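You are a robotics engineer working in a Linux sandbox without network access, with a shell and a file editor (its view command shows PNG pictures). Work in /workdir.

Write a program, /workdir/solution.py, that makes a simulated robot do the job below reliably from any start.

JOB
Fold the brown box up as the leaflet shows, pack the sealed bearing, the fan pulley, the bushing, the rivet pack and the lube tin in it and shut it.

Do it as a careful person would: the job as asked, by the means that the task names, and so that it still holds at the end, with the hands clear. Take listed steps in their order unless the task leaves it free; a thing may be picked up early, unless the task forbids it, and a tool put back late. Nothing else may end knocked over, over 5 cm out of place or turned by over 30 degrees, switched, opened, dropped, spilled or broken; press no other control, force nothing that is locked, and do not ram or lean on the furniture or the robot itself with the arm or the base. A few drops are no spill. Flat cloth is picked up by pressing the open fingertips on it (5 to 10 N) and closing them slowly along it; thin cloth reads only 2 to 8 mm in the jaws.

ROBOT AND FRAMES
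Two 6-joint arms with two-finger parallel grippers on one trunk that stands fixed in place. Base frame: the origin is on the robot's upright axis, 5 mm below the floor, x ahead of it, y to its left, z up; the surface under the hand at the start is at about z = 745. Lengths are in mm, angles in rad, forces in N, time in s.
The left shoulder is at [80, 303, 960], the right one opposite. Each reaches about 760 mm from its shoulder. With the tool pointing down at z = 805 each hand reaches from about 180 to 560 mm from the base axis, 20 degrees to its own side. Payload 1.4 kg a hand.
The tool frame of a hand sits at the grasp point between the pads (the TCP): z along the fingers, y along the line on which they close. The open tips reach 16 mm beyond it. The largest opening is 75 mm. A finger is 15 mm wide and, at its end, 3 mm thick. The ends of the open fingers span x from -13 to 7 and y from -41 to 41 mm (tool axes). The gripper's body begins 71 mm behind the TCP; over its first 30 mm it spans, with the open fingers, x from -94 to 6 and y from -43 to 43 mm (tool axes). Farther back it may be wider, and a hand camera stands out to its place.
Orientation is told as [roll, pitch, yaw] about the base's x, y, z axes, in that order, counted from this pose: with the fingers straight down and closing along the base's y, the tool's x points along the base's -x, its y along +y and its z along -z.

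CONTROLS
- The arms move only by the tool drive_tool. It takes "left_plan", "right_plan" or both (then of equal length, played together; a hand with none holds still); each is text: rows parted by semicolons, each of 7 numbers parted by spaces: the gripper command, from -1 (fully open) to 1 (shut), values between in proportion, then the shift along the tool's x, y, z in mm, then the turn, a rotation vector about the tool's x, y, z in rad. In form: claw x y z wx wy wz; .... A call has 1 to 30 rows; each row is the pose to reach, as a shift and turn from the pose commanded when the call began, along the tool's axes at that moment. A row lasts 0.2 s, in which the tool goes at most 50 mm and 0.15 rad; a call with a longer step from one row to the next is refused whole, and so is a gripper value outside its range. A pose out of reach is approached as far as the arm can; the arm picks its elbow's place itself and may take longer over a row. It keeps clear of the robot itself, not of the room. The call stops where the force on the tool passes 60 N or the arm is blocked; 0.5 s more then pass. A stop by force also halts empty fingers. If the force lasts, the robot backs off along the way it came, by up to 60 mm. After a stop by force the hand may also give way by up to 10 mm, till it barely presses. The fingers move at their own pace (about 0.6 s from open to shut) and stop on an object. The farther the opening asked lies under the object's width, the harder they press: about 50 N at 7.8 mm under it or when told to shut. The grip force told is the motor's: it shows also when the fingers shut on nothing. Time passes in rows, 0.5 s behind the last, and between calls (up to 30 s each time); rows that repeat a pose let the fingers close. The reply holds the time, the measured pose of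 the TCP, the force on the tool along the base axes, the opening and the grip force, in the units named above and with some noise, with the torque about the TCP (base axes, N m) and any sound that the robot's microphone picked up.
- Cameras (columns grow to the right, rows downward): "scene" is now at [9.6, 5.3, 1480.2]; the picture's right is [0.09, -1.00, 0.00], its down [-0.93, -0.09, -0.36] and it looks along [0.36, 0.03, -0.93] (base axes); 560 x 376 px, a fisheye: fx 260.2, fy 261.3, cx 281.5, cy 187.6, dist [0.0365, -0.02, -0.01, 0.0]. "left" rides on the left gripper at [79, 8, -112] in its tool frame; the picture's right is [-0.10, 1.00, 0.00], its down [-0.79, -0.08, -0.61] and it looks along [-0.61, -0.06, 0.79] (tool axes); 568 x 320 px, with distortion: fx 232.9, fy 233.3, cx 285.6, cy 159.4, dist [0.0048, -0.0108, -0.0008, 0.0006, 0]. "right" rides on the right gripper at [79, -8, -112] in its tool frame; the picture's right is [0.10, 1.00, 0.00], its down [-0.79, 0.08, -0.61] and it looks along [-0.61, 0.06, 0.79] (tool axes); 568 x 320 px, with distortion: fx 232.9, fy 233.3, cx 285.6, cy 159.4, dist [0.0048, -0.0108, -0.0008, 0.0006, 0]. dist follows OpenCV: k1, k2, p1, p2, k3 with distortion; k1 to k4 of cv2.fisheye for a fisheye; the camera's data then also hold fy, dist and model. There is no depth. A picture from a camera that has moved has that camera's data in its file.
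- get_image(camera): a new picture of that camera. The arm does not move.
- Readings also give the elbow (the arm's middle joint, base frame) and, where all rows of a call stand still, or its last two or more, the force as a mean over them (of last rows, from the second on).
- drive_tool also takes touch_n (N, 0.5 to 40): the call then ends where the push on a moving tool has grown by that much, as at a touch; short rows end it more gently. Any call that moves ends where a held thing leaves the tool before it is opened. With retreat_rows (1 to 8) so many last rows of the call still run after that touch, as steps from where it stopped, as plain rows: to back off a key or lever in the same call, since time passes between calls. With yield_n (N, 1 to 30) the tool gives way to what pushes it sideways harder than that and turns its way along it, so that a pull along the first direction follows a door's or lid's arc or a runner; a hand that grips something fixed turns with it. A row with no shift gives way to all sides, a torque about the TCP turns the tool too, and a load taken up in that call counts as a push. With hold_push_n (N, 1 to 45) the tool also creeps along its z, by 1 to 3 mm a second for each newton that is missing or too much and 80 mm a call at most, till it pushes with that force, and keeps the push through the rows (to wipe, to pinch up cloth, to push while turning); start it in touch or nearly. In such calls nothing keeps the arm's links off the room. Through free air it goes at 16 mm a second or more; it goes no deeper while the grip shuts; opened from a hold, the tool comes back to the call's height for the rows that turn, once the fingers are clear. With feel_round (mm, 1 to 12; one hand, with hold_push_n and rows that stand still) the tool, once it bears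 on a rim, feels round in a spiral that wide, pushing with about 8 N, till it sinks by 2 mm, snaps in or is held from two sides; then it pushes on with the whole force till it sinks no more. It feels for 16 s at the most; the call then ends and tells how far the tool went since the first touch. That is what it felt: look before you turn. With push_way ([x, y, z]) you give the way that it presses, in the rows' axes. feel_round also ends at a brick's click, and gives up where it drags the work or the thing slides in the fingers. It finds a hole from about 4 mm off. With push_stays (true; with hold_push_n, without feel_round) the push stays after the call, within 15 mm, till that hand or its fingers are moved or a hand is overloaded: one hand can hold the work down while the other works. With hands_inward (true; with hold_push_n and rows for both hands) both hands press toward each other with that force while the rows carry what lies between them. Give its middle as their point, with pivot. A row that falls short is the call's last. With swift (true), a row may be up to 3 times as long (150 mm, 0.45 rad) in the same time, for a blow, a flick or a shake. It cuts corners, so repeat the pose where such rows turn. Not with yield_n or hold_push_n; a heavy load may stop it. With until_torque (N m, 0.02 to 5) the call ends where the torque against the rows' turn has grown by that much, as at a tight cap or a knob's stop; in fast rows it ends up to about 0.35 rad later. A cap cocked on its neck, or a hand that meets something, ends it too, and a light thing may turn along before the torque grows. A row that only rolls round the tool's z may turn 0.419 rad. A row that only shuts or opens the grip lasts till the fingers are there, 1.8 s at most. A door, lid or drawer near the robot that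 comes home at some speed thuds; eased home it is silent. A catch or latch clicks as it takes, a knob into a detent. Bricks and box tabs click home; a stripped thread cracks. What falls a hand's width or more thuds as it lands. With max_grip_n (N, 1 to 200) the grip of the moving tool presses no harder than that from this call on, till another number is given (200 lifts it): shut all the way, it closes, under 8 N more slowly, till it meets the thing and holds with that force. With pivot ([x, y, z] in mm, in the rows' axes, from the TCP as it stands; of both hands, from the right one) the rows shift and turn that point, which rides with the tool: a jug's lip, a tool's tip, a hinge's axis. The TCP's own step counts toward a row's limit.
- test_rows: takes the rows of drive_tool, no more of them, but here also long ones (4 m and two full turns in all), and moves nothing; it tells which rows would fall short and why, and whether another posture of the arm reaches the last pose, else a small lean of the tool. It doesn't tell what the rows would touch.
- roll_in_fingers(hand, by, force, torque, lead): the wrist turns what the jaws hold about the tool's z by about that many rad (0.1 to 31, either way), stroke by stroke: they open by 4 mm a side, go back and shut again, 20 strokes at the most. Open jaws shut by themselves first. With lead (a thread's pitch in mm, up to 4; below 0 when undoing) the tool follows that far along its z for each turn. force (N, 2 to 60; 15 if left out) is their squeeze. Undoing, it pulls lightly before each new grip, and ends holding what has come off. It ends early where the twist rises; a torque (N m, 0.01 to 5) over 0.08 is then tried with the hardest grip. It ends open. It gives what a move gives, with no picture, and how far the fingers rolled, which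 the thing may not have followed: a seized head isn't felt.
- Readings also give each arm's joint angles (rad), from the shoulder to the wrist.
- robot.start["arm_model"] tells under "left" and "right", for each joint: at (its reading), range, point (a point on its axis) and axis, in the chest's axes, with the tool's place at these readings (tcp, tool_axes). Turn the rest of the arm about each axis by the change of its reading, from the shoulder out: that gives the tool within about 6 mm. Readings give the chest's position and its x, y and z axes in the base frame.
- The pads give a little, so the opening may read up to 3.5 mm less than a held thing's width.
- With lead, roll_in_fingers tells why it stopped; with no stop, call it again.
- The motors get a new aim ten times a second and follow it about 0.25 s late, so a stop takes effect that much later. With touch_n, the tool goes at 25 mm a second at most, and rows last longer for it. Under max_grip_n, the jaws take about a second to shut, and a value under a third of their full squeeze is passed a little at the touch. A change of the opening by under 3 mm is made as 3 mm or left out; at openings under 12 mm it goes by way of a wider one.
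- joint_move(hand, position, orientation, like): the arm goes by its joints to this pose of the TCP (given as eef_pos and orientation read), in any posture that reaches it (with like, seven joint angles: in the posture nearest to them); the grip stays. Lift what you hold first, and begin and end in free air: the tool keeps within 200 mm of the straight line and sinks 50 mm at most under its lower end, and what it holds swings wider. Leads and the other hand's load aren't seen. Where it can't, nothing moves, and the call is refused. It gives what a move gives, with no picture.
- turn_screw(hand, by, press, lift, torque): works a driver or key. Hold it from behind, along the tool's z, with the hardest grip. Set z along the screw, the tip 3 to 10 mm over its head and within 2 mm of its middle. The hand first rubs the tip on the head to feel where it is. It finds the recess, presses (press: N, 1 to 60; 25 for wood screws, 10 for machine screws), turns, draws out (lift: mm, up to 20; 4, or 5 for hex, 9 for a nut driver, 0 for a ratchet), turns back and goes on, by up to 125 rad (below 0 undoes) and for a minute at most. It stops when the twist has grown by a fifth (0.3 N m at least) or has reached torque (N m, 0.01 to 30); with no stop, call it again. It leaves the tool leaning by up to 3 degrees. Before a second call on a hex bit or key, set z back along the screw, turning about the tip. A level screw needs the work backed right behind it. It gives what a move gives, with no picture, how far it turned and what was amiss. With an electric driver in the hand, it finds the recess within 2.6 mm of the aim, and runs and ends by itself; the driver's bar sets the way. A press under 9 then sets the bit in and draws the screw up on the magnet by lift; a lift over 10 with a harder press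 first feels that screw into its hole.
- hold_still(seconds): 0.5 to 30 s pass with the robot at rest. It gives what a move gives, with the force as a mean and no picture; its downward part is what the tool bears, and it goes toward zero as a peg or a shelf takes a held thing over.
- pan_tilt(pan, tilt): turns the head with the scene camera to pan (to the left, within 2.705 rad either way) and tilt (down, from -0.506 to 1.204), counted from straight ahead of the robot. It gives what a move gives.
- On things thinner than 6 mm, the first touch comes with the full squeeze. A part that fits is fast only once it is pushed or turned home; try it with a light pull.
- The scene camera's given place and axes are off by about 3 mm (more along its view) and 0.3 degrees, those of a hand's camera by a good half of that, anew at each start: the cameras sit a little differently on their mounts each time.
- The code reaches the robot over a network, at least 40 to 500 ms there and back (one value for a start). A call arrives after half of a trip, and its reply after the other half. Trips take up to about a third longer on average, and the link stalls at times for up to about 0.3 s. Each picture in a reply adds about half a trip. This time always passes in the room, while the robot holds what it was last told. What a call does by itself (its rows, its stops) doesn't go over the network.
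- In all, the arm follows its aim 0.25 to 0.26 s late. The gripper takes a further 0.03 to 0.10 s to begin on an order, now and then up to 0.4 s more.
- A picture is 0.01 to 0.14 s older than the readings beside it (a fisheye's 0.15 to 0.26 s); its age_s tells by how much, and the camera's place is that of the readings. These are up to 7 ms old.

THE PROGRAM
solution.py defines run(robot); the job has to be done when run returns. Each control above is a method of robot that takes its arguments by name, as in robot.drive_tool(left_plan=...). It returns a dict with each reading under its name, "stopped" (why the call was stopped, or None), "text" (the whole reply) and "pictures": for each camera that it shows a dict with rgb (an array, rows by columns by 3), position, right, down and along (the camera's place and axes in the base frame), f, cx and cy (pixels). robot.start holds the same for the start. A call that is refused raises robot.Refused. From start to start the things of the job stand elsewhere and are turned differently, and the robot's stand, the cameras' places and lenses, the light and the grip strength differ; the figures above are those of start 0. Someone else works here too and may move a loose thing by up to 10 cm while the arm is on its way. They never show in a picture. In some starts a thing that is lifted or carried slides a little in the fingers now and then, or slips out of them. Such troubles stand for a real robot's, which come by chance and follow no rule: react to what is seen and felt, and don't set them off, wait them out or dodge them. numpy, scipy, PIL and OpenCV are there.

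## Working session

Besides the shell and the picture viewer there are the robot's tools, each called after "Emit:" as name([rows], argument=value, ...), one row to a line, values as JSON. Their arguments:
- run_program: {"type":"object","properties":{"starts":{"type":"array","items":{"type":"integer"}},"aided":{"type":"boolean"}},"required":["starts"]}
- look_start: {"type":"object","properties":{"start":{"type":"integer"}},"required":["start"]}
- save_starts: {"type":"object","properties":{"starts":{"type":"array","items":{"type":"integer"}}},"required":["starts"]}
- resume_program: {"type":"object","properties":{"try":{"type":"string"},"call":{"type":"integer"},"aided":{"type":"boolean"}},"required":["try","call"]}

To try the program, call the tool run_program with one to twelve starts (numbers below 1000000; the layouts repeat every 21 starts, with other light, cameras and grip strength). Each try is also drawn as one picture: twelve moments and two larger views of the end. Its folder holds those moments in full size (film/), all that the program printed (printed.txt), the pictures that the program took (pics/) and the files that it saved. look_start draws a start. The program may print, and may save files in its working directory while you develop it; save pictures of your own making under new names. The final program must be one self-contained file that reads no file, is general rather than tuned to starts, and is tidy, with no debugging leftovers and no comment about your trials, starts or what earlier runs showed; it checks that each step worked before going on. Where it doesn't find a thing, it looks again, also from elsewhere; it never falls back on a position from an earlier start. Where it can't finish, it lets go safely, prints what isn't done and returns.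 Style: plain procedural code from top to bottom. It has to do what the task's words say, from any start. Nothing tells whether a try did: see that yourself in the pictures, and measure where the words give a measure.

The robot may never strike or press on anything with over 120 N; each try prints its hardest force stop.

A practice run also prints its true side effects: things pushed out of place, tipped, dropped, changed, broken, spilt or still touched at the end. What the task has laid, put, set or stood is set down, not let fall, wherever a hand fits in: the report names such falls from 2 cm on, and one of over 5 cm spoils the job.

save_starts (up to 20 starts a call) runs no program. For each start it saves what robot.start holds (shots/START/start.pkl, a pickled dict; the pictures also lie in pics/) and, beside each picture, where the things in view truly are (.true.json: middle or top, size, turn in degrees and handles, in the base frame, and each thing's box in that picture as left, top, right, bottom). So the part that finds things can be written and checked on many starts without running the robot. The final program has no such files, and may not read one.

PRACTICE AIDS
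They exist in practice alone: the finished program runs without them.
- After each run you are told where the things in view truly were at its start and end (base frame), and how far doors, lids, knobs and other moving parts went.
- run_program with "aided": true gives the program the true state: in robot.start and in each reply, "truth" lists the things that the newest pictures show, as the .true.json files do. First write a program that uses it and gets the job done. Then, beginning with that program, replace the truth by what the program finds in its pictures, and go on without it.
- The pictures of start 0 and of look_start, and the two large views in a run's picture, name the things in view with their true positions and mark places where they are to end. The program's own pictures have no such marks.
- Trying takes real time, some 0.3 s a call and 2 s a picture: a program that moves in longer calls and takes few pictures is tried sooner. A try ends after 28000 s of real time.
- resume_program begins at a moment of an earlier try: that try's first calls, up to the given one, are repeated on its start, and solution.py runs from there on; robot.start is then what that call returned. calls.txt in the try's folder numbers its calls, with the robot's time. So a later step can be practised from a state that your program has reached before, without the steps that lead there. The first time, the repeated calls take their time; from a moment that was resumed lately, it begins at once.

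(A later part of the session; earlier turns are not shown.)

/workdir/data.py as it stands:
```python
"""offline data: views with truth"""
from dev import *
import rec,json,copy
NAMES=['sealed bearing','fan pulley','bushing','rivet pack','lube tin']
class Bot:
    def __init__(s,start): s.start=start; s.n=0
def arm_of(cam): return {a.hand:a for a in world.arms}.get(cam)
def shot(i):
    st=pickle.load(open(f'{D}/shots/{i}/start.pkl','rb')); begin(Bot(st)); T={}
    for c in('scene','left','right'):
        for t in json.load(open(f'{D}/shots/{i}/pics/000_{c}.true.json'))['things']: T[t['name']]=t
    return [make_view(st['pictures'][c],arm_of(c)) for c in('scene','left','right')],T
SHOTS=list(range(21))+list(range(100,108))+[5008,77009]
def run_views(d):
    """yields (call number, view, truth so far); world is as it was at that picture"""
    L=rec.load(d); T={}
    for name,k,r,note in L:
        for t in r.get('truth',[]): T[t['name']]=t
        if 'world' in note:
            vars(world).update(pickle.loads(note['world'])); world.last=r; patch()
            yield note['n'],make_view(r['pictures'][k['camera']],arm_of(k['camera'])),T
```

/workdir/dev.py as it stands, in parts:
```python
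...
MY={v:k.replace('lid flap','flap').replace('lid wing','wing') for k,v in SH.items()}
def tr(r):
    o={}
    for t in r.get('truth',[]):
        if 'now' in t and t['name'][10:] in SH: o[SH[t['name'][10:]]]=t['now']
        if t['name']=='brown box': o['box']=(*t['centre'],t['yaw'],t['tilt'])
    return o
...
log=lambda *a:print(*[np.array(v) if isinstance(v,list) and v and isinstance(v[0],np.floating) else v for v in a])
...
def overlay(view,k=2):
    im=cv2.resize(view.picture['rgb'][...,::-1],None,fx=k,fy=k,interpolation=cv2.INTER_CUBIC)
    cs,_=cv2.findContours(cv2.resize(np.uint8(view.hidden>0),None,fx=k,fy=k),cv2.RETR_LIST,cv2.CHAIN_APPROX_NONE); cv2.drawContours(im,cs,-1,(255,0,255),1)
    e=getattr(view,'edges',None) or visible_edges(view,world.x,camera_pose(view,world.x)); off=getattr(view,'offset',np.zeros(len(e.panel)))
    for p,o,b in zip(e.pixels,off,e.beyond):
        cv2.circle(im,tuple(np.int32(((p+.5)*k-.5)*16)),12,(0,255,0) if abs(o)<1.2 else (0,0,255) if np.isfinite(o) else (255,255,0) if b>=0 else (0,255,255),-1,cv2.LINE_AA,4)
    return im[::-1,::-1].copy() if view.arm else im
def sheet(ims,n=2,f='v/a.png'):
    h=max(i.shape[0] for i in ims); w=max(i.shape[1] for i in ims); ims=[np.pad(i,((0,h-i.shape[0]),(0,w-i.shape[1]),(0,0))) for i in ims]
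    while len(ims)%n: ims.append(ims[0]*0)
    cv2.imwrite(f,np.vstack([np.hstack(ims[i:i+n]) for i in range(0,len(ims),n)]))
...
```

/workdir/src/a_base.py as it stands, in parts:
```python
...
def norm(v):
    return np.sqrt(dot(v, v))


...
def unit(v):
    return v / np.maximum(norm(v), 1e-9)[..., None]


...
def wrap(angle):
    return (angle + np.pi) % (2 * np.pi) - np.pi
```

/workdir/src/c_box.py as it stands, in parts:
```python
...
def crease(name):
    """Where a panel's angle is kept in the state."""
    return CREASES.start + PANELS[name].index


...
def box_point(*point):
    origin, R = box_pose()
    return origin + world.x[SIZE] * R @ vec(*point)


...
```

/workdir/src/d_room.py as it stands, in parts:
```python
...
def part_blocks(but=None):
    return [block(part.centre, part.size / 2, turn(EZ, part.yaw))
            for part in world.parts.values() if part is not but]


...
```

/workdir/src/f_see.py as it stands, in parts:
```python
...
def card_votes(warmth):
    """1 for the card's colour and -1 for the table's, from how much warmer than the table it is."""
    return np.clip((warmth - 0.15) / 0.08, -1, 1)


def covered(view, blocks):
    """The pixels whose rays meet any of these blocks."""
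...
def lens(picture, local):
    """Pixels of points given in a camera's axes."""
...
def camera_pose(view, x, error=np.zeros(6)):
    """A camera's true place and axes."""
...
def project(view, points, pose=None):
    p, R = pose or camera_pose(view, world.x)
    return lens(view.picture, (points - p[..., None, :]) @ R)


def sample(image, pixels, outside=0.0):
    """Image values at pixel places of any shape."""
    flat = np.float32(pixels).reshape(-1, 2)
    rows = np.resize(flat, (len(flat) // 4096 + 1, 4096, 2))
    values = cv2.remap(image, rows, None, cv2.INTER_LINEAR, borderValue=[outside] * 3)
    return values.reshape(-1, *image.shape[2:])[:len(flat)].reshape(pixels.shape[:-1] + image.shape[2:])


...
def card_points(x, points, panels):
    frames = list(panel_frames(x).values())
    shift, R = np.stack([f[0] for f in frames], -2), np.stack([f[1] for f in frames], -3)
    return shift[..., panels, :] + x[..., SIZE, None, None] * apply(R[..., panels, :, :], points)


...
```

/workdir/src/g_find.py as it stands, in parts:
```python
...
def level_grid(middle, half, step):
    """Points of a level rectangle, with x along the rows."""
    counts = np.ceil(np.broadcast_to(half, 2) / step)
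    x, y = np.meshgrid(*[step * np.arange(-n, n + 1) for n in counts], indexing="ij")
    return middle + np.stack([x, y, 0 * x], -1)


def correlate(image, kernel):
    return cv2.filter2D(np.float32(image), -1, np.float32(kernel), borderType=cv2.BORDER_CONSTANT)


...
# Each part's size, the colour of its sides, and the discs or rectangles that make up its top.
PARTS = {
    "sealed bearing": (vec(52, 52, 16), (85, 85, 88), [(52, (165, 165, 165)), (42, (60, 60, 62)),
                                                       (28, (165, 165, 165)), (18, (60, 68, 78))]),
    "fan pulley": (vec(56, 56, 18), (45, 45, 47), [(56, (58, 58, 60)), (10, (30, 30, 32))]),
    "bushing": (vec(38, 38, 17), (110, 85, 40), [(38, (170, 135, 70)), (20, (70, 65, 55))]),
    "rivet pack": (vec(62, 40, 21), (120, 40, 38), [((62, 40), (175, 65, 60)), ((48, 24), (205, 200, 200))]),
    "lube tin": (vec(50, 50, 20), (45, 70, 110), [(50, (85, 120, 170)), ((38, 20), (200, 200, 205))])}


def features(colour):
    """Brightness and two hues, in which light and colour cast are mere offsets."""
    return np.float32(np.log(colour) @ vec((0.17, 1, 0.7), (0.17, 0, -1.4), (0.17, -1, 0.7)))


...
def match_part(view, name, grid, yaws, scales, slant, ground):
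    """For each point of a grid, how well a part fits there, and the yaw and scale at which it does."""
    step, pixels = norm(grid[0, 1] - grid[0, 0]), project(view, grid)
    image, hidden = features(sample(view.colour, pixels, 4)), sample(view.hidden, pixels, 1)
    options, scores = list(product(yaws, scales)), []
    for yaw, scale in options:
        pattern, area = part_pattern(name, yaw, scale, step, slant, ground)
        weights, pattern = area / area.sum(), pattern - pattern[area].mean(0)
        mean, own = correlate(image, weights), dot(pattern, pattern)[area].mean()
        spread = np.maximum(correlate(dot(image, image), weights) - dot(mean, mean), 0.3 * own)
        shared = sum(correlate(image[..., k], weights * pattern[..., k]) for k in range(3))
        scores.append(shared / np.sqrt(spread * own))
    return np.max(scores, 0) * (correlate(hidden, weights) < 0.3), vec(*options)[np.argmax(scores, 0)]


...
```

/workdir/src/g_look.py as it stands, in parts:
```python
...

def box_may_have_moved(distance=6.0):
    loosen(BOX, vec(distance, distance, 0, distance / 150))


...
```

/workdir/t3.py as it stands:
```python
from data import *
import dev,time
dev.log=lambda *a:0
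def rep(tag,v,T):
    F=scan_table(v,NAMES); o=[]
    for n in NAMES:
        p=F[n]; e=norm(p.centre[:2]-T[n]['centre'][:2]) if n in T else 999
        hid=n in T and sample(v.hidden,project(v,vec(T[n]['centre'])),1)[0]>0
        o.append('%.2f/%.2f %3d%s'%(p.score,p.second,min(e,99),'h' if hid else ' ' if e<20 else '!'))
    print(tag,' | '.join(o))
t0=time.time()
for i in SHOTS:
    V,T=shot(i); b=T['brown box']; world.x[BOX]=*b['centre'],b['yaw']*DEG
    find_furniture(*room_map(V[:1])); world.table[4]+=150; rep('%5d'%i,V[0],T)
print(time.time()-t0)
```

```bash
cd /workdir && sed -n 271,540p src/h_fold.py; cat exp.py; cat solution.py; cat rec.py
```

```text
    expect(name, stays)
    loosen(crease(side), 3 * DEG)
    look(arm)
    leave(arm)


FRONT = ["front wall", "wall top", "inner wall"]


def crease_path(name, option, finger, steps):
    return [crease_point(name, option, finger, spot, roll * DEG, gap, force) for spot, roll, gap, force in steps]


def front_angles():
    wall, top, inner = (world.x[crease(name)] for name in FRONT)
    return wall, top + inner


FLOOR_SPOTS = {(x, y): abs(x) / 200 for x in (-30, 0, 30) for y in (25, 50)}


def raise_front():
    """Take the lifted inner wall between the pads and carry it up till the front wall stands."""
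    wall, hem = front_angles()

    def at(option, wall, gap=0.0, pull=0.0):
        slope = 48 * DEG + wall / 2
        return crease_point("front wall", option, 1, polar(55, wall) + polar(27, slope), slope - np.pi / 2, gap,
                            polar(pull, wall + np.pi / 2))

    def under(option, away):
        slope = max(wall + hem, 50 * DEG)
        edge = polar(55, wall) + polar(46, wall + hem) - (0, CARD / 2)
        spot = edge - polar(min((edge[1] - 1) / np.sin(slope), 22), slope) + away
        return crease_point("front wall", option, 1, spot, slope - np.pi / 2, 36)

    def keys(*option):
        return [under(option, (35, 45)), under(option, (2, 0)), at(option, 60 * DEG, 40),
                at(option, 90 * DEG)]

    arm, option = take_places("raise the front wall", (crease_options((-25, 0, 25)), keys, crease_cost),
                              holding(FLOOR_SPOTS, 25), FRONT)
    move(arm, under(option, (24, 1)), step=10, free=True)
    move(arm, under(option, (1, 0)), step=5)
    show(arm, "under", fingertip(option[1] * 18, option[2]))  # DEV
    work(arm, between(arm.aim, at(option, wall), 8), max_grip_n=30, hold=2)
    show(arm, "clamp %s" % arm.read_gap, fingertip(0, option[2]))  # DEV
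    bend(arm, [at(option, now, pull=3.5) for now in np.linspace(wall + 0.1, 90 * DEG, 15)])
    call("hold_still", seconds=7)
    work(arm, [at(option, now * DEG) for now in (80, 70, 60)], 12)
    grip(arm, 40, 30)
    move(arm, shifted(arm.aim, 45 * EZ, 75))
    expect("front wall", 48 * DEG)
    expect("inner wall", hem)
    look(arm)
    leave(arm)


def roll_hem():
    """Push the inner wall over the ears with one fingertip, the other finger outside, and squeeze it home."""
    first_wall, first_hem = front_angles()

    def at(option, wall, hem, effort=1.0, away=(0, 0)):
        spot = polar(55, wall) + polar(35, wall + hem) + polar(CARD / 2, wall + hem - np.pi / 2) + away
        roll = np.interp(hem / DEG, (80, 140), (-25, 0)) * DEG
        gap = max((55 * np.cos(wall) + 5 - spot[0]) / np.cos(roll), 38 if hem < np.pi / 2 else 0)
        force = effort * polar(np.interp(wall + hem, (100 * DEG, 170 * DEG), (1.5, 6)),
                               min(wall + hem + 10 * DEG, np.pi) + np.pi / 2)
        return crease_point("front wall", option, -1, spot, roll, gap, force)

    def keys(*option):
        return [at(option, first_wall, first_hem, 0, (15, 40)), at(option, first_wall, first_hem, 0, (15, 0)),
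                at(option, np.pi / 2, np.pi / 2), at(option, np.pi / 2, 150 * DEG)]

    arm, option = take_places("roll the inner wall over", (crease_options((-15, 0, 15)), keys, crease_cost),
                              holding(FLOOR_SPOTS, 25), FRONT)
    move(arm, keys(*option)[1], step=10, free=True, max_grip_n=25)
    states = [(wall, hem, effort) for wall, hem, effort
              in np.linspace((first_wall, first_hem, 0.5), (80 * DEG, 55 * DEG, 1), 8)] \
        + [(83 * DEG, hem, 1.2) for hem in np.linspace(60 * DEG, 120 * DEG, 12)]
    work(arm, [at(option, *state) for state in states], 9)
    work(arm, crease_path("front wall", option, -1, [(spot, -8, 34, (2, -12)) for spot in ((-32, 36), (-22, 22))]),
         2, hold=3)
    show(arm, "down %s" % arm.read_gap, fingertip(-option[1] * arm.read_gap / 2, option[2]))  # DEV
    work(arm, crease_path("front wall", option, 1, [((1.5, 20), -3, 0, (0, -10))]), 3, max_grip_n=200, hold=5)
    show(arm, "squeeze %s" % arm.read_gap, fingertip(-option[1] * arm.read_gap / 2, option[2]))  # DEV
    clicks = world.clicks
    for roll in (20, 24, 28):
        if world.clicks - clicks >= 2:
            break
        work(arm, crease_path("front wall", option, 0, [((-3.5, 20), 0, 17, (0, 0)), ((-3.5, 28), -3, 17, (0, 4))]),
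             3, hold=2)
        grip(arm, 0, 35)
        p, R, gap, force = crease_point("front wall", option, 0, (-2, 27), roll * DEG, 0, (0, -12))
        work(arm, [(p, R, gap, force - np.r_[0, 0, 0, 55 * option[1] * EY])], 3, hold=10)
        show(arm, "roll %s" % arm.read_gap, fingertip(-option[1] * arm.read_gap / 2, option[2]))  # DEV
    call("hold_still", seconds=4)
    work(arm, [shifted(arm.aim, 0, 40)] + crease_path("front wall", option, 0, [((-3.5, 28), 0, 40, (0, 0))]), 4)
    move(arm, shifted(arm.aim, 65 * EZ, 75))
    for name in FRONT + ["left side", "right side", "left front ear", "right front ear"]:
        expect(name, np.pi / 2, DEG)
    look(arm)
    leave(arm)


LID = ["back wall", "lid", "flap", "left wing", "right wing"]


def lid_angles():
    return vec(world.x[crease("back wall")], world.x[crease("lid")])


def lid_ridge(wall, lid):
    """Where the flap's crease is, counted from the back wall's crease."""
    return polar(48, wall) + polar(173, wall + lid)


TRAY_SPOTS = {(x, y): abs(x) / 200 for x in (-30, 0, 30) for y in (-40, -20, 0, 30)}


def lift_lid():
    """Lift the lid by its upright flap, so that a finger gets under it."""
    flap, top = world.x[crease("flap")], 70 * DEG

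    def at(option, slope, gap):
        roll = max(slope + flap - 92 * DEG, -40 * DEG)
        spot = lid_ridge(0.8 * slope, 0.2 * slope) + polar(18, slope + flap) + polar(min(gap / 2, 9), roll)
        return crease_point("back wall", option, 1, spot, roll, gap)

    def keys(*option):
        first = at(option, 0, 30)
        return [shifted(first, -55 * first[1][:, 2]), first, at(option, top, 0)]

    arm, option = take_places("lift the lid", (crease_options((-25, 0, 25)), keys, crease_cost),
                              holding(TRAY_SPOTS, 15), LID)
    move(arm, at(option, 0, 30), step=10, free=True)
    grip(arm, 0, 20)
    work(arm, [at(option, now, 0) for now in np.linspace(0, top, 10)], 15)
    call("hold_still", seconds=7)
    work(arm, [at(option, now, 0) for now in np.linspace(top, 0.35 * top, 6)], 15)
    grip(arm, 40, 20)
    move(arm, shifted(arm.aim, -50 * arm.aim[1][:, 2], 75))
    expect("back wall", 26 * DEG)
    expect("lid", 0, 3 * DEG)
    look(arm)
    leave(arm)


def lid_push(option, angles, away=0.0, force=(0, 0), gap=0.0):
    """A fingertip lies against the lid's outer face near the flap; the other one takes over as the lid sinks."""
    along, twist, pitch = option
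    hinge, axis, outward, up = hinge_frame("back wall")
    slope = np.sum(angles)
    lean = np.interp(slope / DEG, (20, 90), (36, 25)) * DEG
    spot = lid_ridge(*angles) - polar(26, max(slope, np.pi / 2 - lean)) + polar(CARD / 2 + away, slope - np.pi / 2)
    R = turn(axis, -lean - 17 * DEG * abs(np.sin(twist))) @ turn(outward, pitch) @ turn(EZ, twist) @ hand_axes(-axis)
    first, second = (vec(6 * np.cos(twist), side * np.sign(twist) * gap / 2, 16) for side in (1, -1))
    normal = blend(outward, up, slope - np.pi / 2)
    sunk = max(normal @ R @ (first - second), 0)
    tip = hinge + along * axis + spot[0] * outward + max(spot[1], 14) * up + sunk * normal
    return tip - R @ first, R, gap, np.r_[force[0] * outward + force[1] * up, second if sunk else first]


LID_OPTIONS = list(product((-20, 0, 20), vec(-90, -60, -30, 0, 30, 60, 90) * DEG, vec(-25, -12, 0, 12, 25) * DEG))


def lid_cost(along, _, pitch):
    return abs(along) / 100 + abs(pitch) / 2


def raise_back():
    """Push the lid up from behind till the back wall stands, and keep it there to set the creases."""
    start, end = np.minimum(lid_angles(), vec(20, 0) * DEG), vec(90, 25) * DEG

    def keys(*option):
        first = lid_push(option, start, 12)
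        return [shifted(first, 45 * hinge_frame("back wall")[2] + 15 * EZ), first,
                lid_push(option, end / 2), lid_push(option, end)]

    arm, option = take_places("raise the back wall", (LID_OPTIONS, keys, lid_cost), holding(TRAY_SPOTS, 15), LID)
    move(arm, keys(*option)[1], step=10, free=True)
    work(arm, [lid_push(option, now) for now in np.r_[np.linspace(start, (end[0], 15 * DEG), 14), [end]]], 14)
    call("hold_still", seconds=9)
    work(arm, [lid_push(option, now) for now in np.linspace(end, 0.4 * end, 8)], 25)
    move(arm, shifted(arm.aim, 60 * hinge_frame("back wall")[2]))
    expect("back wall", 48 * DEG)
    expect("lid", 11 * DEG, 4 * DEG)
    leave(arm)


def straddle(option, slope, ahead, depth, force=(0, 0), gap=58.0, finger=1, slid=0.0):
    """The inner fingertip lies on the sloping lid; the outer one is this far ahead of its end and under its face."""
    tilt = np.arcsin(depth / gap)
    spot = (slid - 183, 48) + polar(173 + ahead, slope * DEG) + polar(CARD / 2 - depth, slope * DEG + np.pi / 2)
    if finger < 0:
        spot = spot - polar(gap, slope * DEG - tilt)
    return crease_point("front wall", option, finger, spot, slope * DEG - tilt, gap, force)


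def front_stop(option, away=0.0, height=30.0):
    """The shut fingers stand against the outside of the front wall."""
    return crease_point("front wall", option, 0, (5 + away, height), -38 * DEG, 0.0)


def back_stop(option, away=0.0, force=(0, 0), height=27.0):
    """The shut fingers lean against the top of the back wall."""
    hinge, axis, outward, up = hinge_frame("back wall")
    R = turn(axis, -7 * DEG) @ turn(outward, option[2]) @ hand_axes(-np.sign(option[1]) * outward)
    return place(hinge + (10 + away) * outward + (height + 20) * up, R, vec(-6, 0, -4), 0.0,
                 force[0] * outward + force[1] * up)


def shut_lid():
    """Swing the lid over, bend its flap in behind the front wall and press it home."""
    start, over = np.minimum(lid_angles(), vec(45, 8) * DEG), vec(90, 45) * DEG

    def keys(*option):
        first = lid_push(option, start, 20, gap=55)
        return [shifted(first, 45 * hinge_frame("back wall")[2]), first, lid_push(option, over, gap=55),
                lid_push(option, vec(90, 62) * DEG, gap=55), back_stop(option, 0, (-9, -5))]

    def front_keys(*option):
        return [front_stop(option, 30, 70), front_stop(option), straddle(option, 42, 32, 24),
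                straddle(option, 12, -10, 30, (-8, -2)), straddle(option, 0, 12, -8, (0, -14), 75, -1)]

    def both(front_points, back_points, rows):
        paths = [[point for a, b in zip([arm.aim] + points, points) for point in between(a, b, rows)]
                 for arm, points in ((front, front_points), (back, back_points))]
        play_joints([track(front, paths[0]), track(back, paths[1])])
        front.aim, back.aim = front_points[-1], back_points[-1]
        show(front, "f", fingertip(grasp[1] * front.read_gap / 2, grasp[2])); show(back, " b", back.aim[3][3:]); take_view(front)  # DEV

    options = [option for option in LID_OPTIONS if abs(option[1]) > 1]
    back, option = choose("swing the lid", options, keys, lid_cost, blocks=part_blocks(), touched=card_blocks(LID))
    front, grasp = choose("tuck the flap", crease_options([0]), front_keys, crease_cost, [other(back)],
                          blocks=part_blocks(), touched=card_blocks(LID))
    travel(front, front_stop(grasp, 30, 70))
    move(front, front_stop(grasp), max_grip_n=40)
    travel(back, keys(*option)[0])
    look(back)
    move(back, keys(*option)[1], step=10, free=True)
    move(back, *[lid_push(option, now, gap=55) for now in np.linspace(start, over, 8)[1:]],
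         lid_push(option, vec(90, 62) * DEG, 0, (0, -2), 55), step=14)
    look(back)
    move(front, front_stop(grasp, 30), front_stop(grasp, 35, 150), straddle(grasp, 42, 32, 30), step=20)
    move(front, straddle(grasp, 21, 32, 24, (0, -1), finger=-1), step=8)
    show(front, "on", fingertip(grasp[1] * 29, grasp[2]))  # DEV
    move(back, shifted(back.aim, 25 * EZ + 20 * hinge_frame("back wall")[2]), back_stop(option, 40, height=80),
         back_stop(option, 25), step=15)
    look(front)
    both([front.aim], [back_stop(option, -3, (-2, -1))], 5)
    both([straddle(grasp, 21, 14, 25, (-2, -2), slid=6), straddle(grasp, 21, -10, 30, (-8, -3), slid=12)],
         [back_stop(option, -6, (-4, -3)), back_stop(option, -12, (-10, -5))], 5)
    both([straddle(grasp, 11, -10, 30, (-8, -3), slid=14)], [back_stop(option, -14, (-10, -5))], 5)
    both([straddle(grasp, 7, -2, 18, (-7, -8), 62, slid=14), straddle(grasp, 0, 12, -8, (0, -14), 75, -1, slid=14)],
         [back_stop(option, -14, (-9, -5)), back_stop(option, -14, (-4, -5))], 5)
    call("hold_still", seconds=8)
    both([shifted(front.aim, 0), shifted(front.aim, 50 * EZ)], [back.aim, back.aim], 5)
    move(back, back_stop(option, -14), back_stop(option, 30), back_stop(option, 40, height=80), step=6)
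    show(back, "off")  # DEV
    leave(back)
from dev import *
def run(rb):
    begin(rb)
    for a in world.arms: take_control(a)
    for a in world.arms: rest(a)
    for pan in (.35,-.45):
        call('pan_tilt',pan=pan,tilt=1.05); take_view()
    for a in world.arms: take_view(a)
import sys,traceback
sys.path.insert(0,'/workdir')
import rec, exp
def run(robot):
    try: exp.run(rec.Rec(robot))
    except Exception as e: print('EXC',repr(e),[f'{f.name}:{f.lineno}' for f in traceback.extract_tb(e.__traceback__)[1:]])
import pickle,time
class Rec:
    def __init__(s,robot):
        s.r=robot; s.start=robot.start; s.Refused=robot.Refused; s.f=open('log.pkl','wb'); s.note={}; s.n=0; s.t=0
        pickle.dump(('start',{},robot.start,{}),s.f)
    def __getattr__(s,name):
        fn=getattr(s.r,name)
        def g(**k):
            t=time.time(); r=fn(**k); s.n+=1; s.t=r.get('time',s.t)
            pickle.dump((name,k,r,dict(s.note,wall=time.time()-t,n=s.n)),s.f); s.f.flush(); s.note={}
            return r
        return g
def load(d):
    L=[]
    with open(d+'/log.pkl','rb') as f:
        while True:
            try: L.append(pickle.load(f))
            except EOFError: return L
```

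```bash
cd /workdir && python - <<'E'
s=open('src/g_find.py').read()
a=s.index('PARTS = {'); b=s.index('def features')
s=s[:a]+'''PARTS = {
    "sealed bearing": (vec(52, 52, 16), (75, 75, 78), [(52, (140, 138, 140)), (40, (55, 52, 50)),
                                                       (27, (140, 138, 140)), (15, (30, 30, 34))]),
    "fan pulley": (vec(56, 56, 16), (36, 35, 36), [(56, (46, 43, 43)), (9, (13, 12, 13))]),
    "bushing": (vec(38, 38, 17), (95, 72, 36), [(38, (146, 113, 58)), (18, (38, 35, 30))]),
    "rivet pack": (vec(62, 40, 21), (120, 40, 38), [((62, 40), (175, 65, 60)), ((48, 24), (203, 201, 202))]),
    "lube tin": (vec(50, 50, 20), (50, 72, 108), [(50, (95, 125, 167)), ((35, 17), (190, 190, 194))])}


'''+s[b:]
s=s.replace("scores.append(shared / np.sqrt(spread * own))","scores.append(2 * shared / (spread + own))").replace("spread = np.maximum(correlate(dot(image, image), weights) - dot(mean, mean), 0.3 * own)","spread = correlate(dot(image, image), weights) - dot(mean, mean)")
open('src/g_find.py','w').write(s)
E
python t3.py
```

```text
    0 0.72/0.42   8  | 0.47/0.45  99h | 0.80/0.37   5  | 0.80/0.42   8  | 0.79/0.15   6 
    1 0.59/0.54  99h | 0.84/0.50   5  | 0.87/0.38   8  | 0.25/0.23  99h | 0.80/0.59   1 
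    2 0.41/0.36  99h | 0.41/0.35  99h | 0.38/0.38  13h | 0.84/0.20   4  | 0.81/0.00   1 
    3 0.37/0.35  99! | 0.39/0.39  99h | 0.34/0.29  99h | 0.27/0.22  99h | 0.34/0.14  99h
    4 0.82/0.70  99! | 0.93/0.42   7  | 0.85/0.45   6  | 0.80/0.25   6  | 0.81/0.44   7 
    5 0.57/0.39   6  | 0.37/0.31  99h | 0.35/0.31  95h | 0.23/0.00  99h | 0.42/0.40  99h
    6 0.79/0.62   5  | 0.92/0.47   7  | 0.83/0.42   6  | 0.86/0.29   6  | 0.47/0.28  99h
    7 0.74/0.66   2  | 0.90/0.44   3  | 0.39/0.38  99h | 0.89/0.28   2  | 0.46/0.27  99h
    8 0.42/0.37  99h | 0.61/0.39  10h | 0.81/0.33   3  | 0.24/0.22  99h | 0.75/-0.00   3 
    9 0.65/0.61  99! | 0.90/0.49   7  | 0.81/0.33   9  | 0.30/0.00  99! | 0.45/0.13  99h
   10 0.76/0.31   7  | 0.46/0.33  99h | 0.36/0.35  99h | 0.88/0.21   9  | 0.77/0.37  10 
   11 0.75/0.61   2  | 0.90/0.45   3  | 0.79/0.36   2  | 0.22/0.18  99h | 0.50/0.29  99h
   12 0.61/0.43  11  | 0.46/0.41  99! | 0.88/0.40   5  | 0.87/0.23   7  | 0.82/0.41   5 
   13 0.85/0.50   1  | 0.56/0.43  99! | 0.89/0.38   0  | 0.25/0.23  99h | 0.38/0.23  99h
   14 0.65/0.49  99h | 0.88/0.52   8  | 0.88/0.42   4  | 0.81/0.22   9  | 0.75/0.03   8 
   15 0.73/0.59  99h | 0.89/0.45   2  | 0.87/0.39   4  | 0.27/0.20  99h | 0.54/0.39  99h
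   16 0.73/0.65  99! | 0.91/0.59   4  | 0.89/0.39   5  | 0.26/0.23  99! | 0.81/0.42   4 
   17 0.77/0.34   7  | 0.44/0.35  99h | 0.61/0.40  15h | 0.82/0.20   4  | 0.83/0.26   5 
   18 0.69/0.49  99! | 0.92/0.54   7  | 0.88/0.39   8  | 0.25/0.22  99h | 0.42/0.37  99h
   19 0.77/0.69  14  | 0.85/0.53  13  | 0.45/0.41  99h | 0.27/0.22  99h | 0.36/0.15  99h
   20 0.79/0.73   4  | 0.94/0.48   1  | 0.84/0.46   3  | 0.84/0.27   5  | 0.85/0.25   4 
  100 0.72/0.66  99! | 0.93/0.59   9  | 0.86/0.36   7  | 0.77/0.24   2  | 0.83/0.43   3 
  101 0.80/0.74  12  | 0.93/0.51  15  | 0.84/0.39  13  | 0.26/0.22  99h | 0.36/0.07  99h
  102 0.41/0.39  99h | 0.51/0.47  99h | 0.89/0.41   4  | 0.24/0.20  99h | 0.51/0.41  99h
  103 0.77/0.76   2  | 0.93/0.54   2  | 0.80/0.39   3  | 0.72/0.28   6  | 0.36/0.10  99h
  104 0.80/0.71   6  | 0.94/0.48   8  | 0.82/0.42  10  | 0.84/0.27  11  | 0.84/0.34  11 
  105 0.81/0.73   5  | 0.93/0.48   3  | 0.81/0.45   3  | 0.82/0.20   4  | 0.73/0.30   5 
  106 0.59/0.44  99h | 0.85/0.46  11  | 0.86/0.39   9  | 0.23/0.21  99h | 0.79/-0.00  12 
  107 0.83/0.67   9  | 0.92/0.50  12  | 0.89/0.39   5  | 0.83/0.22  15  | 0.76/0.39  17 
 5008 0.74/0.26   8  | 0.42/0.35  99h | 0.34/0.34  99h | 0.87/0.20   7  | 0.79/0.44   7 
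77009 0.38/0.32  99h | 0.43/0.36  99h | 0.80/0.36   9  | 0.84/0.23   9  | 0.79/0.37  10 
90.2942636013031
```

```bash
cd /workdir && cat > t5.py <<'E'
from data import *
import dev,time
dev.log=lambda *a:0
ims=[]
for i in SHOTS:
    V,T=shot(i)
    for v in V:
      for n in NAMES[:1]:
        if n not in T: continue
        c=vec(*T[n]['centre'])+8*EZ
        if sample(v.hidden,project(v,c[None]),1)[0]>0: continue
        g=level_grid(c,48,1.0)
        ims.append(np.uint8(np.clip(sample(v.colour,project(v,g))*1.3,0,255))[...,::-1])
print(len(ims))
sheet(ims,10)
E
python t5.py
```

```text
49
```

View /workdir/v/a.png

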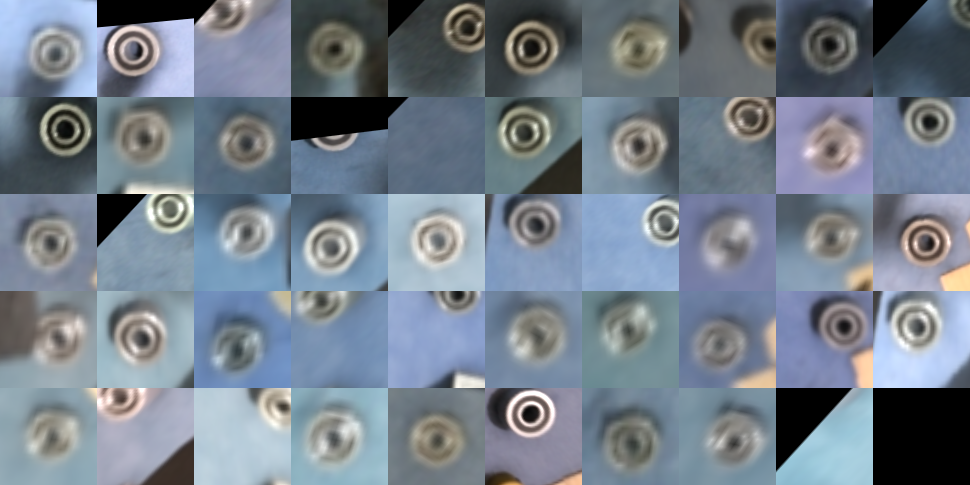

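```bash
cd /workdir && cat > t5.py <<'E'
from data import *
import sys
for r in ('036','037','038','045'):
    d=glob.glob('runs/'+r+'*')[0]; o=[]; last=None
    for n,v,T in run_views(d):
        if last is None or n>last+1: o.append('\n%d:'%n if 0 else ' %d:'%n)
        o.append(v.arm.hand[0] if v.arm else 's'); last=n
    print(r,''.join(o))
E
python t5.py; grep -h "^L[0-9]" runs/036*/printed.txt runs/037*/printed.txt runs/038*/printed.txt | tr '\n' ';'
```

```text
036  49:slr 59:slr 69:slr 79:slr 89:slr 100:slr 104:lrs 112:lrs 116:slr 126:slr 136:slr 146:slr 157:slr 161:lrs 169:lrs 175:slr 183:slr 189:lrs 195:slr 203:slr 209:lrs
037  215:slr 223:slr 229:lrs 235:srl 243:srl 249:lrs 255:srl 263:srl 269:lrs 275:slr 283:slr 289:lrs 293:slr 303:slr 307:lrs 313:slr 326:slr 332:lrs 338:slr 351:slr 357:lrs 365:lrs 369:srl 380:srl 390:srl 401:srl 405:lrs 409:srl 419:srl 429:srl 440:srl 444:lrs 448:srl 458:srl 468:srl 472:lrs 480:lrs
038  475:lrs 479:srl 489:srl 493:lrs 501:lrs 507:srl 517:srl 523:lrs 529:srl 540:lrs 546:srl 553:r 555:r 557:r 560:r 562:r 564:r 566:r 568:r 570:r 572:r 574:r 576:r 583:lrs 587:lrs
045  546:srl 551:srl 557:slr 561:r 563:r 565:r 567:r 570:r 575:lrs 579:lrs
L51;L61 Ls=20;L71;L81;L91;L102;L106;L114;L118;L128;L138;L148 Rs=59;L159;L163;L171;L177;L185 Ls=68 Lfe=86;L191;L197;L205 Rs=77;L211;L217;L225 Lbe=60 Ls=81;L231;L237;L245 Ls=74;L251;L257;L265 Rs=83;L271;L277;L285 Rbe=88 Rs=81;L291;L295;L305 Rs=83 I=19;L309;L315;L328;L334;L340;L353 T=78 I=101;L359;L367;L371;L382;L392;L403;L407;L411;L421;L431 Rw=44;L442;L446;L450;L460;L470 Fl=47;L474;L482;L477;L481;L491 Fl=57;L495;L503;L509;L519 B=23;L525;L531;L542 B=42;L548;L585;L589;
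```

```bash
cd /workdir && cat > t5.py <<'E'
from data import *
import sys
r=sys.argv[1]; want=[int(a) for a in sys.argv[2:]]
ims=[]
for n,v,T in run_views(glob.glob('runs/'+r+'*')[0]):
    if n in want:
        im=v.picture['rgb'][...,::-1]
        if v.arm: im=im[::-1,::-1]
        else:
            c=np.int32(project(v,box_point(0,40,0)[None])[0]); im=cv2.resize(im[c[1]-64:c[1]+64,c[0]-113:c[0]+114],(568,320),interpolation=cv2.INTER_CUBIC)
        ims.append(im)
sheet(ims,3)
E
python t5.py 037 283 284 285 289 290 291 326 327 328 332 333 334
```

```text
(no output)
```

View /workdir/v/a.png

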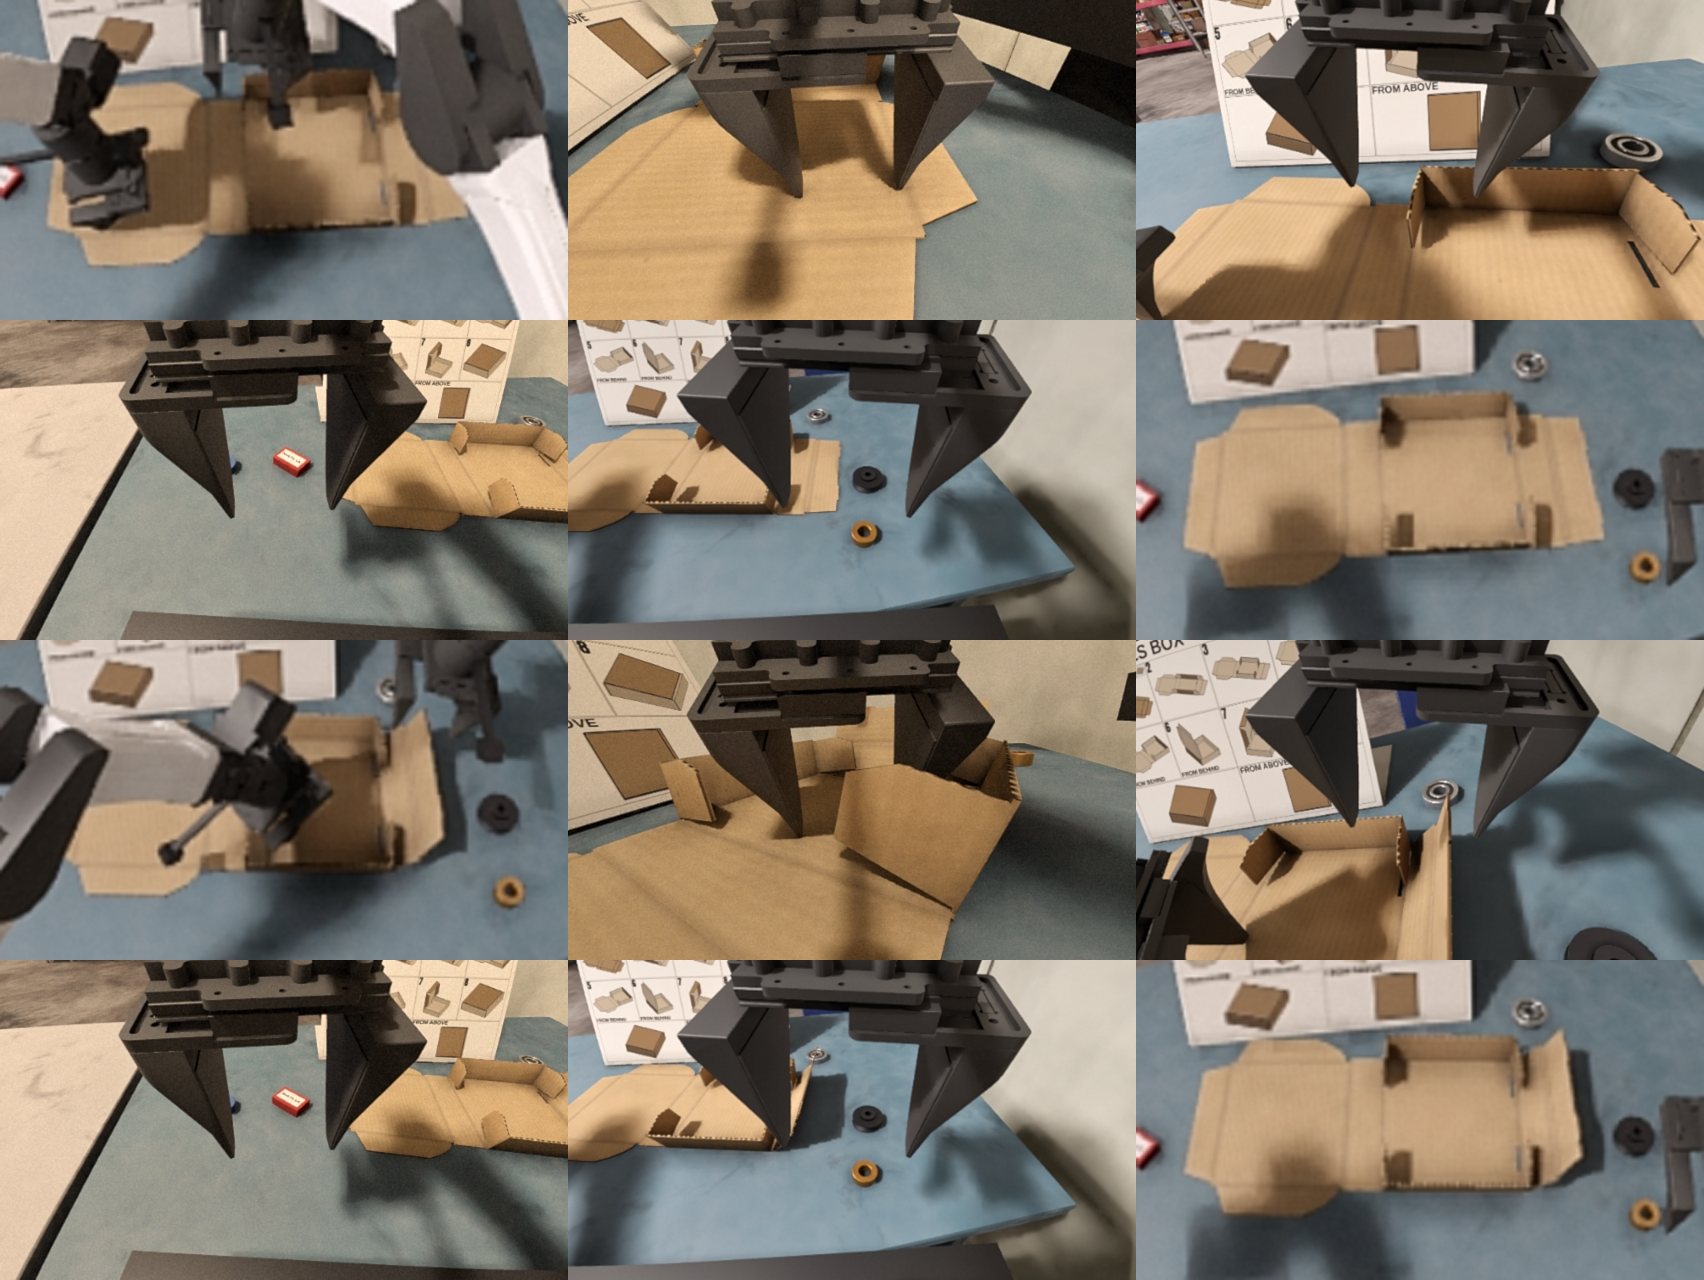

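```bash
cd /workdir && python - <<'E'
s=open('src/g_look.py').read()
a=s.index('def box_may_have_moved')
s=s[:a]+'''# ---------------------------------------------------------------- following the box

def slab_points():
    """Points round both faces of each panel: place, step to the next point, panel number."""
    found = []
    for item, face in product(PANELS.values(), (-1.2, 1.2)):
        for a, b in zip(item.outline, np.roll(item.outline, -1, 0)):
            count = int(norm(b - a) / 16) + 1
            found += [np.r_[a + k / count * (b - a) + face * EZ, (b - a) / count, item.index] for k in range(count)]
    found = np.array(found)
    return found[:, :3], found[:, 3:6], found[:, 6].astype(int)


SLAB_POINTS, SLAB_STEPS, SLAB_PANEL = slab_points()


def add_evidence(view):
    """Give a view its votes for and against card, and its brightness gradient."""
    usable = view.hidden + covered(view, part_blocks()) == 0
    votes, light = card_votes(view.warmth), cv2.GaussianBlur(np.log(view.colour.sum(-1) + 40), (0, 0), 0.7)
    view.zoom, view.pose = 1 if view.arm else 2, camera_pose(view, world.x)
    view.votes = cv2.resize(np.where(view.over_table, votes, np.minimum(votes, 0)) * usable, None,
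                            fx=view.zoom, fy=view.zoom)
    view.gradient = np.dstack(np.gradient(light)[::-1]) * usable[..., None]
    return view


def silhouette(view, points):
    """The pixels of a view's votes that the card covers."""
    local = (points - view.pose[0]) @ view.pose[1]
    ahead = local[:, 2] > 0.1 * norm(local)
    pixels = np.int32(16 * (view.zoom * (lens(view.picture, local[ahead]) + 0.5) - 0.5))
    mask = np.zeros(view.votes.shape, np.uint8)
    for corners in filter(len, np.split(pixels, np.nonzero(np.diff(SLAB_PANEL[ahead]))[0] + 1)):
        cv2.fillConvexPoly(mask, cv2.convexHull(corners), 1, shift=4)
    return mask


def support(views, states, names=()):
    """How well the views bear out each state, by the card's silhouette and by these panels' free edges."""
    points, scores = card_points(states, SLAB_POINTS, SLAB_PANEL), np.zeros(len(states))
    for view, k in product(views, range(len(states))):
        mask = silhouette(view, points[k])
        scores[k] += cv2.mean(view.votes, mask)[0] * cv2.countNonZero(mask)
    for item in (PANELS[name] for name in names):
        free = (SLAB_PANEL == item.index) & ((SLAB_POINTS + SLAB_STEPS / 2 - item.hinge) @ item.outward > 1)
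        ends = card_points(states, (SLAB_POINTS + SLAB_STEPS)[free], SLAB_PANEL[free])
        for view in views:
            a, b = project(view, points[:, free], view.pose), project(view, ends, view.pose)
            gradient, along = sample(view.gradient, np.linspace(a, b, 5)[1:]), unit(b - a)
            strength = [np.minimum(np.abs(dot(gradient, way)) / EDGE_FULL, 1) for way in (along[..., ::-1] * [1, -1], along)]
            scores += EDGE_WEIGHT * dot((strength[0] - strength[1]).mean(0), np.minimum(norm(b - a), 30))
    return scores


EDGE_FULL, EDGE_WEIGHT, PRIOR = 0.1, 1.5, 40


def fit_box(views):
    """Find the box's place and its doubtful angles; returns how well its outline then fits."""
    doubts, expected = world.doubts, world.x.copy()
    creases, spreads = [crease(name) for name in doubts], vec(*doubts.values())
    steps = np.eye(len(world.x))[[BOX.start, BOX.start + 1, BOX.stop - 1] + creases] \\
        * np.r_[1, 1, 0.4 * DEG, np.full(len(creases), DEG)][:, None]

    def improve(changes):
        states = world.x + np.vstack([0 * world.x, changes])
        surprise = np.log1p(((states - expected)[:, creases] / spreads) ** 2).sum(1)
        best = np.argmax(support(views, states, doubts) - PRIOR * surprise - 3 * norm((states - expected)[:, BOX]))
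        world.x = states[best]
        return best > 0

    def descend(moves, sizes):
        for size in sizes:
            while improve(size * np.vstack([moves, -moves])):
                pass

    descend(steps[:3], (12, 4, 1.5))
    for step, index, spread in zip(steps[3:], creases, spreads):
        changes = np.arange(-12 * spread, 12 * spread, 2.5 * DEG)
        improve(np.outer(changes[np.abs(world.x[index] + changes - 55 * DEG) < 65 * DEG] / DEG, step))
    descend(np.vstack([steps, np.diff(steps[3:], axis=0)]), (4, 1.5, 0.6))
    world.doubts, agreeing, count = {}, 0, 1
    for view in views:
        mask = silhouette(view, card_points(world.x, SLAB_POINTS, SLAB_PANEL))
        votes = (view.votes * (2.0 * mask - 1))[cv2.morphologyEx(mask, cv2.MORPH_GRADIENT, np.ones((13, 13))) > 0]
        agreeing, count = agreeing + votes.sum(), count + np.abs(votes).sum()
    return agreeing / count


'''
open('src/g_look.py','w').write(s)
E
cat > t6.py <<'E'
from data import *
import dev,sys,time
def groups(r):
    G=[];last=None
    for n,v,T in run_views(glob.glob('runs/'+r+'*')[0]):
        if last is None or n>last+1 or len(G)==3: G=[]
        G.append(v); last=n
        if len(G)==3: yield n,G,tr({'truth':T.values()})
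def test(runs,only=None,quiet=False):
  E=[];B=[]
  for r in runs:
    for n,G,t in groups(r):
        if only and n not in only: continue
        views=G if G[-1].arm is None else [G[0],G[-1]]
        world.doubts={k:s for k in PANELS if (s:=world.spread[crease(k),crease(k)]**.5)>.015}
        d=dict(world.doubts); x0=world.x.copy(); world.x[66:68]+=np.random.normal(size=2)*5
        t0=time.time(); q=fit_box([add_evidence(v) for v in views])
        e=np.r_[world.x[66:68]-t['box'][:2]-vec(-2,2.5),wrap(world.x[69]-t['box'][3]*DEG)/DEG]; B.append(e)
        o=[]
        for k in t:
            if k!='box' and MY[k] in d:
                g=world.x[crease(MY[k])]/DEG; E.append(g-t[k]); o.append('%s %d:%+d(%+d)'%(k,t[k],round(g-t[k]),round(x0[crease(MY[k])]/DEG-t[k])))
        if not quiet and (o or abs(e).max()>2.5): print(n,'%.2f'%q,e,*o,'%.1fs'%(time.time()-t0))
        if only:
            ims=[]
            for v in views:
                im=overlay(v,1 if v.arm else 2); ims.append(im)
            sheet(ims,3)
  print('box',np.mean(B,0),np.std(B,0),'ang',np.abs(E).mean().round(1),np.abs(E).max().round())
if __name__=='__main__':
    test(sys.argv[1].split(','),[int(a) for a in sys.argv[2:]])
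E
python t6.py 036,037,038
```

```text
61 0.95 [-1.3 -0.3 -0.2] Ls 20:+1(+3) 0.2s
71 0.95 [-0.1 -0.7  0. ] Ls 33:-2(+2) 0.2s
81 0.93 [-1.  -0.3 -0.4] Ls 45:+0(+2) 0.3s
91 0.95 [-0.6 -0.6  0.2] Ls 61:-1(-1) 0.2s
102 0.96 [-1.5 -1.2  0.6] Ls 80:+1(+2) 0.2s
128 0.96 [ 1.1 -1.5  0. ] Rs 21:+0(+2) 0.2s
138 0.96 [-0.9  0.2  0.2] Rs 36:-1(+0) 0.2s
148 0.95 [-0.5 -0.5  0. ] Rs 58:-3(-9) 0.3s
159 0.95 [ 0.8 -0.1  1. ] Rs 82:+1(+0) 0.2s
185 0.87 [-2.4 -1.8  0.8] Lfe 86:-5(-2) Ls 68:+2(+12) 0.5s
205 0.94 [ 0.2 -0.1  0.6] Rs 76:+2(+6) Rfe 85:-9(-1) 0.4s
225 0.95 [-0.4 -0.7  1. ] Ls 81:-1(-13) Lbe 59:-4(+2) 0.4s
245 0.90 [-0.6 -1.   0. ] Ls 74:+2(+7) Lbe 92:+4(+0) 0.2s
265 0.94 [-1.  -0.1 -0.4] Rbe 60:-2(+1) Rs 83:-3(-6) 0.3s
285 0.95 [0.6 0.9 1. ] Rbe 87:+1(+5) Rs 80:+1(+2) 0.3s
305 0.93 [-1.2 -2.1  0. ] I 18:+7(+7) 0.2s
328 0.91 [-0.3  2.   0. ] I 20:-1(-1) F 46:+1(+1) 0.3s
353 0.91 [ 0.  -1.   0.1] Lfe 89:+0(+0) I 100:-11(-11) Ls 88:+1(+1) T 78:+16(+12) F 89:+0(+0) Rfe 89:+0(+0) Rs 88:+1(+1) 0.6s
382 0.94 [-0.4 -0.4  0.8] Lw 27:+0(+0) 0.2s
392 0.90 [-3.3 -2.1 -1. ] Lw 48:-3(+2) 0.3s
403 0.92 [ 2.  -1.5  1.6] Lw 92:+4(+2) 0.2s
421 0.91 [-1.2 -0.8 -0.2] Rw 26:+3(+2) 0.2s
431 0.92 [1.1 0.4 0. ] Rw 43:+3(+4) 0.2s
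442 0.92 [ 0.8 -0.1  0. ] Rw 93:+0(+1) 0.2s
460 0.92 [-0.7  2.4  0. ] Fl 27:+4(+0) 0.2s
470 0.92 [-0.   2.2  1. ] Fl 47:+3(+5) 0.2s
491 0.91 [-1.9  0.8  0. ] Fl 56:+2(+2) 0.2s
519 0.94 [-0.6  2.   0.6] Lid 0:+2(+0) B 23:-2(+3) 0.6s
542 0.88 [0.8 3.5 1. ] Lid 10:+1(+1) B 42:-1(+6) 0.5s
548 0.88 [-1.3  2.7  0. ] 0.1s
box [-0.2 -0.2  0.5] [1.  1.3 0.5] ang 2.6 16.0
```

```bash
cd /workdir && python - <<'E'
import t6
from t6 import *
ims=[]
for r,ns in (('036',(185,205)),('037',(245,305))):
    for n,G,t in groups(r):
        if n in ns:
            world.doubts={k:s for k in PANELS if (s:=world.spread[crease(k),crease(k)]**.5)>.015}
            fit_box([add_evidence(v) for v in (G[0],G[-1])]); print(n,{k:round(v) for k,v in t.items() if k in('F','T','I')})
            ims.append(cv2.resize(overlay(G[-1],2),None,fx=.75,fy=.75,interpolation=cv2.INTER_AREA))
sheet(ims,2)
E
```

```text
185 {'I': 0, 'T': 0, 'F': 0}
205 {'I': 0, 'T': 0, 'F': 0}
245 {'I': 0, 'T': 0, 'F': 0}
305 {'I': 19, 'T': 0, 'F': 0}
```

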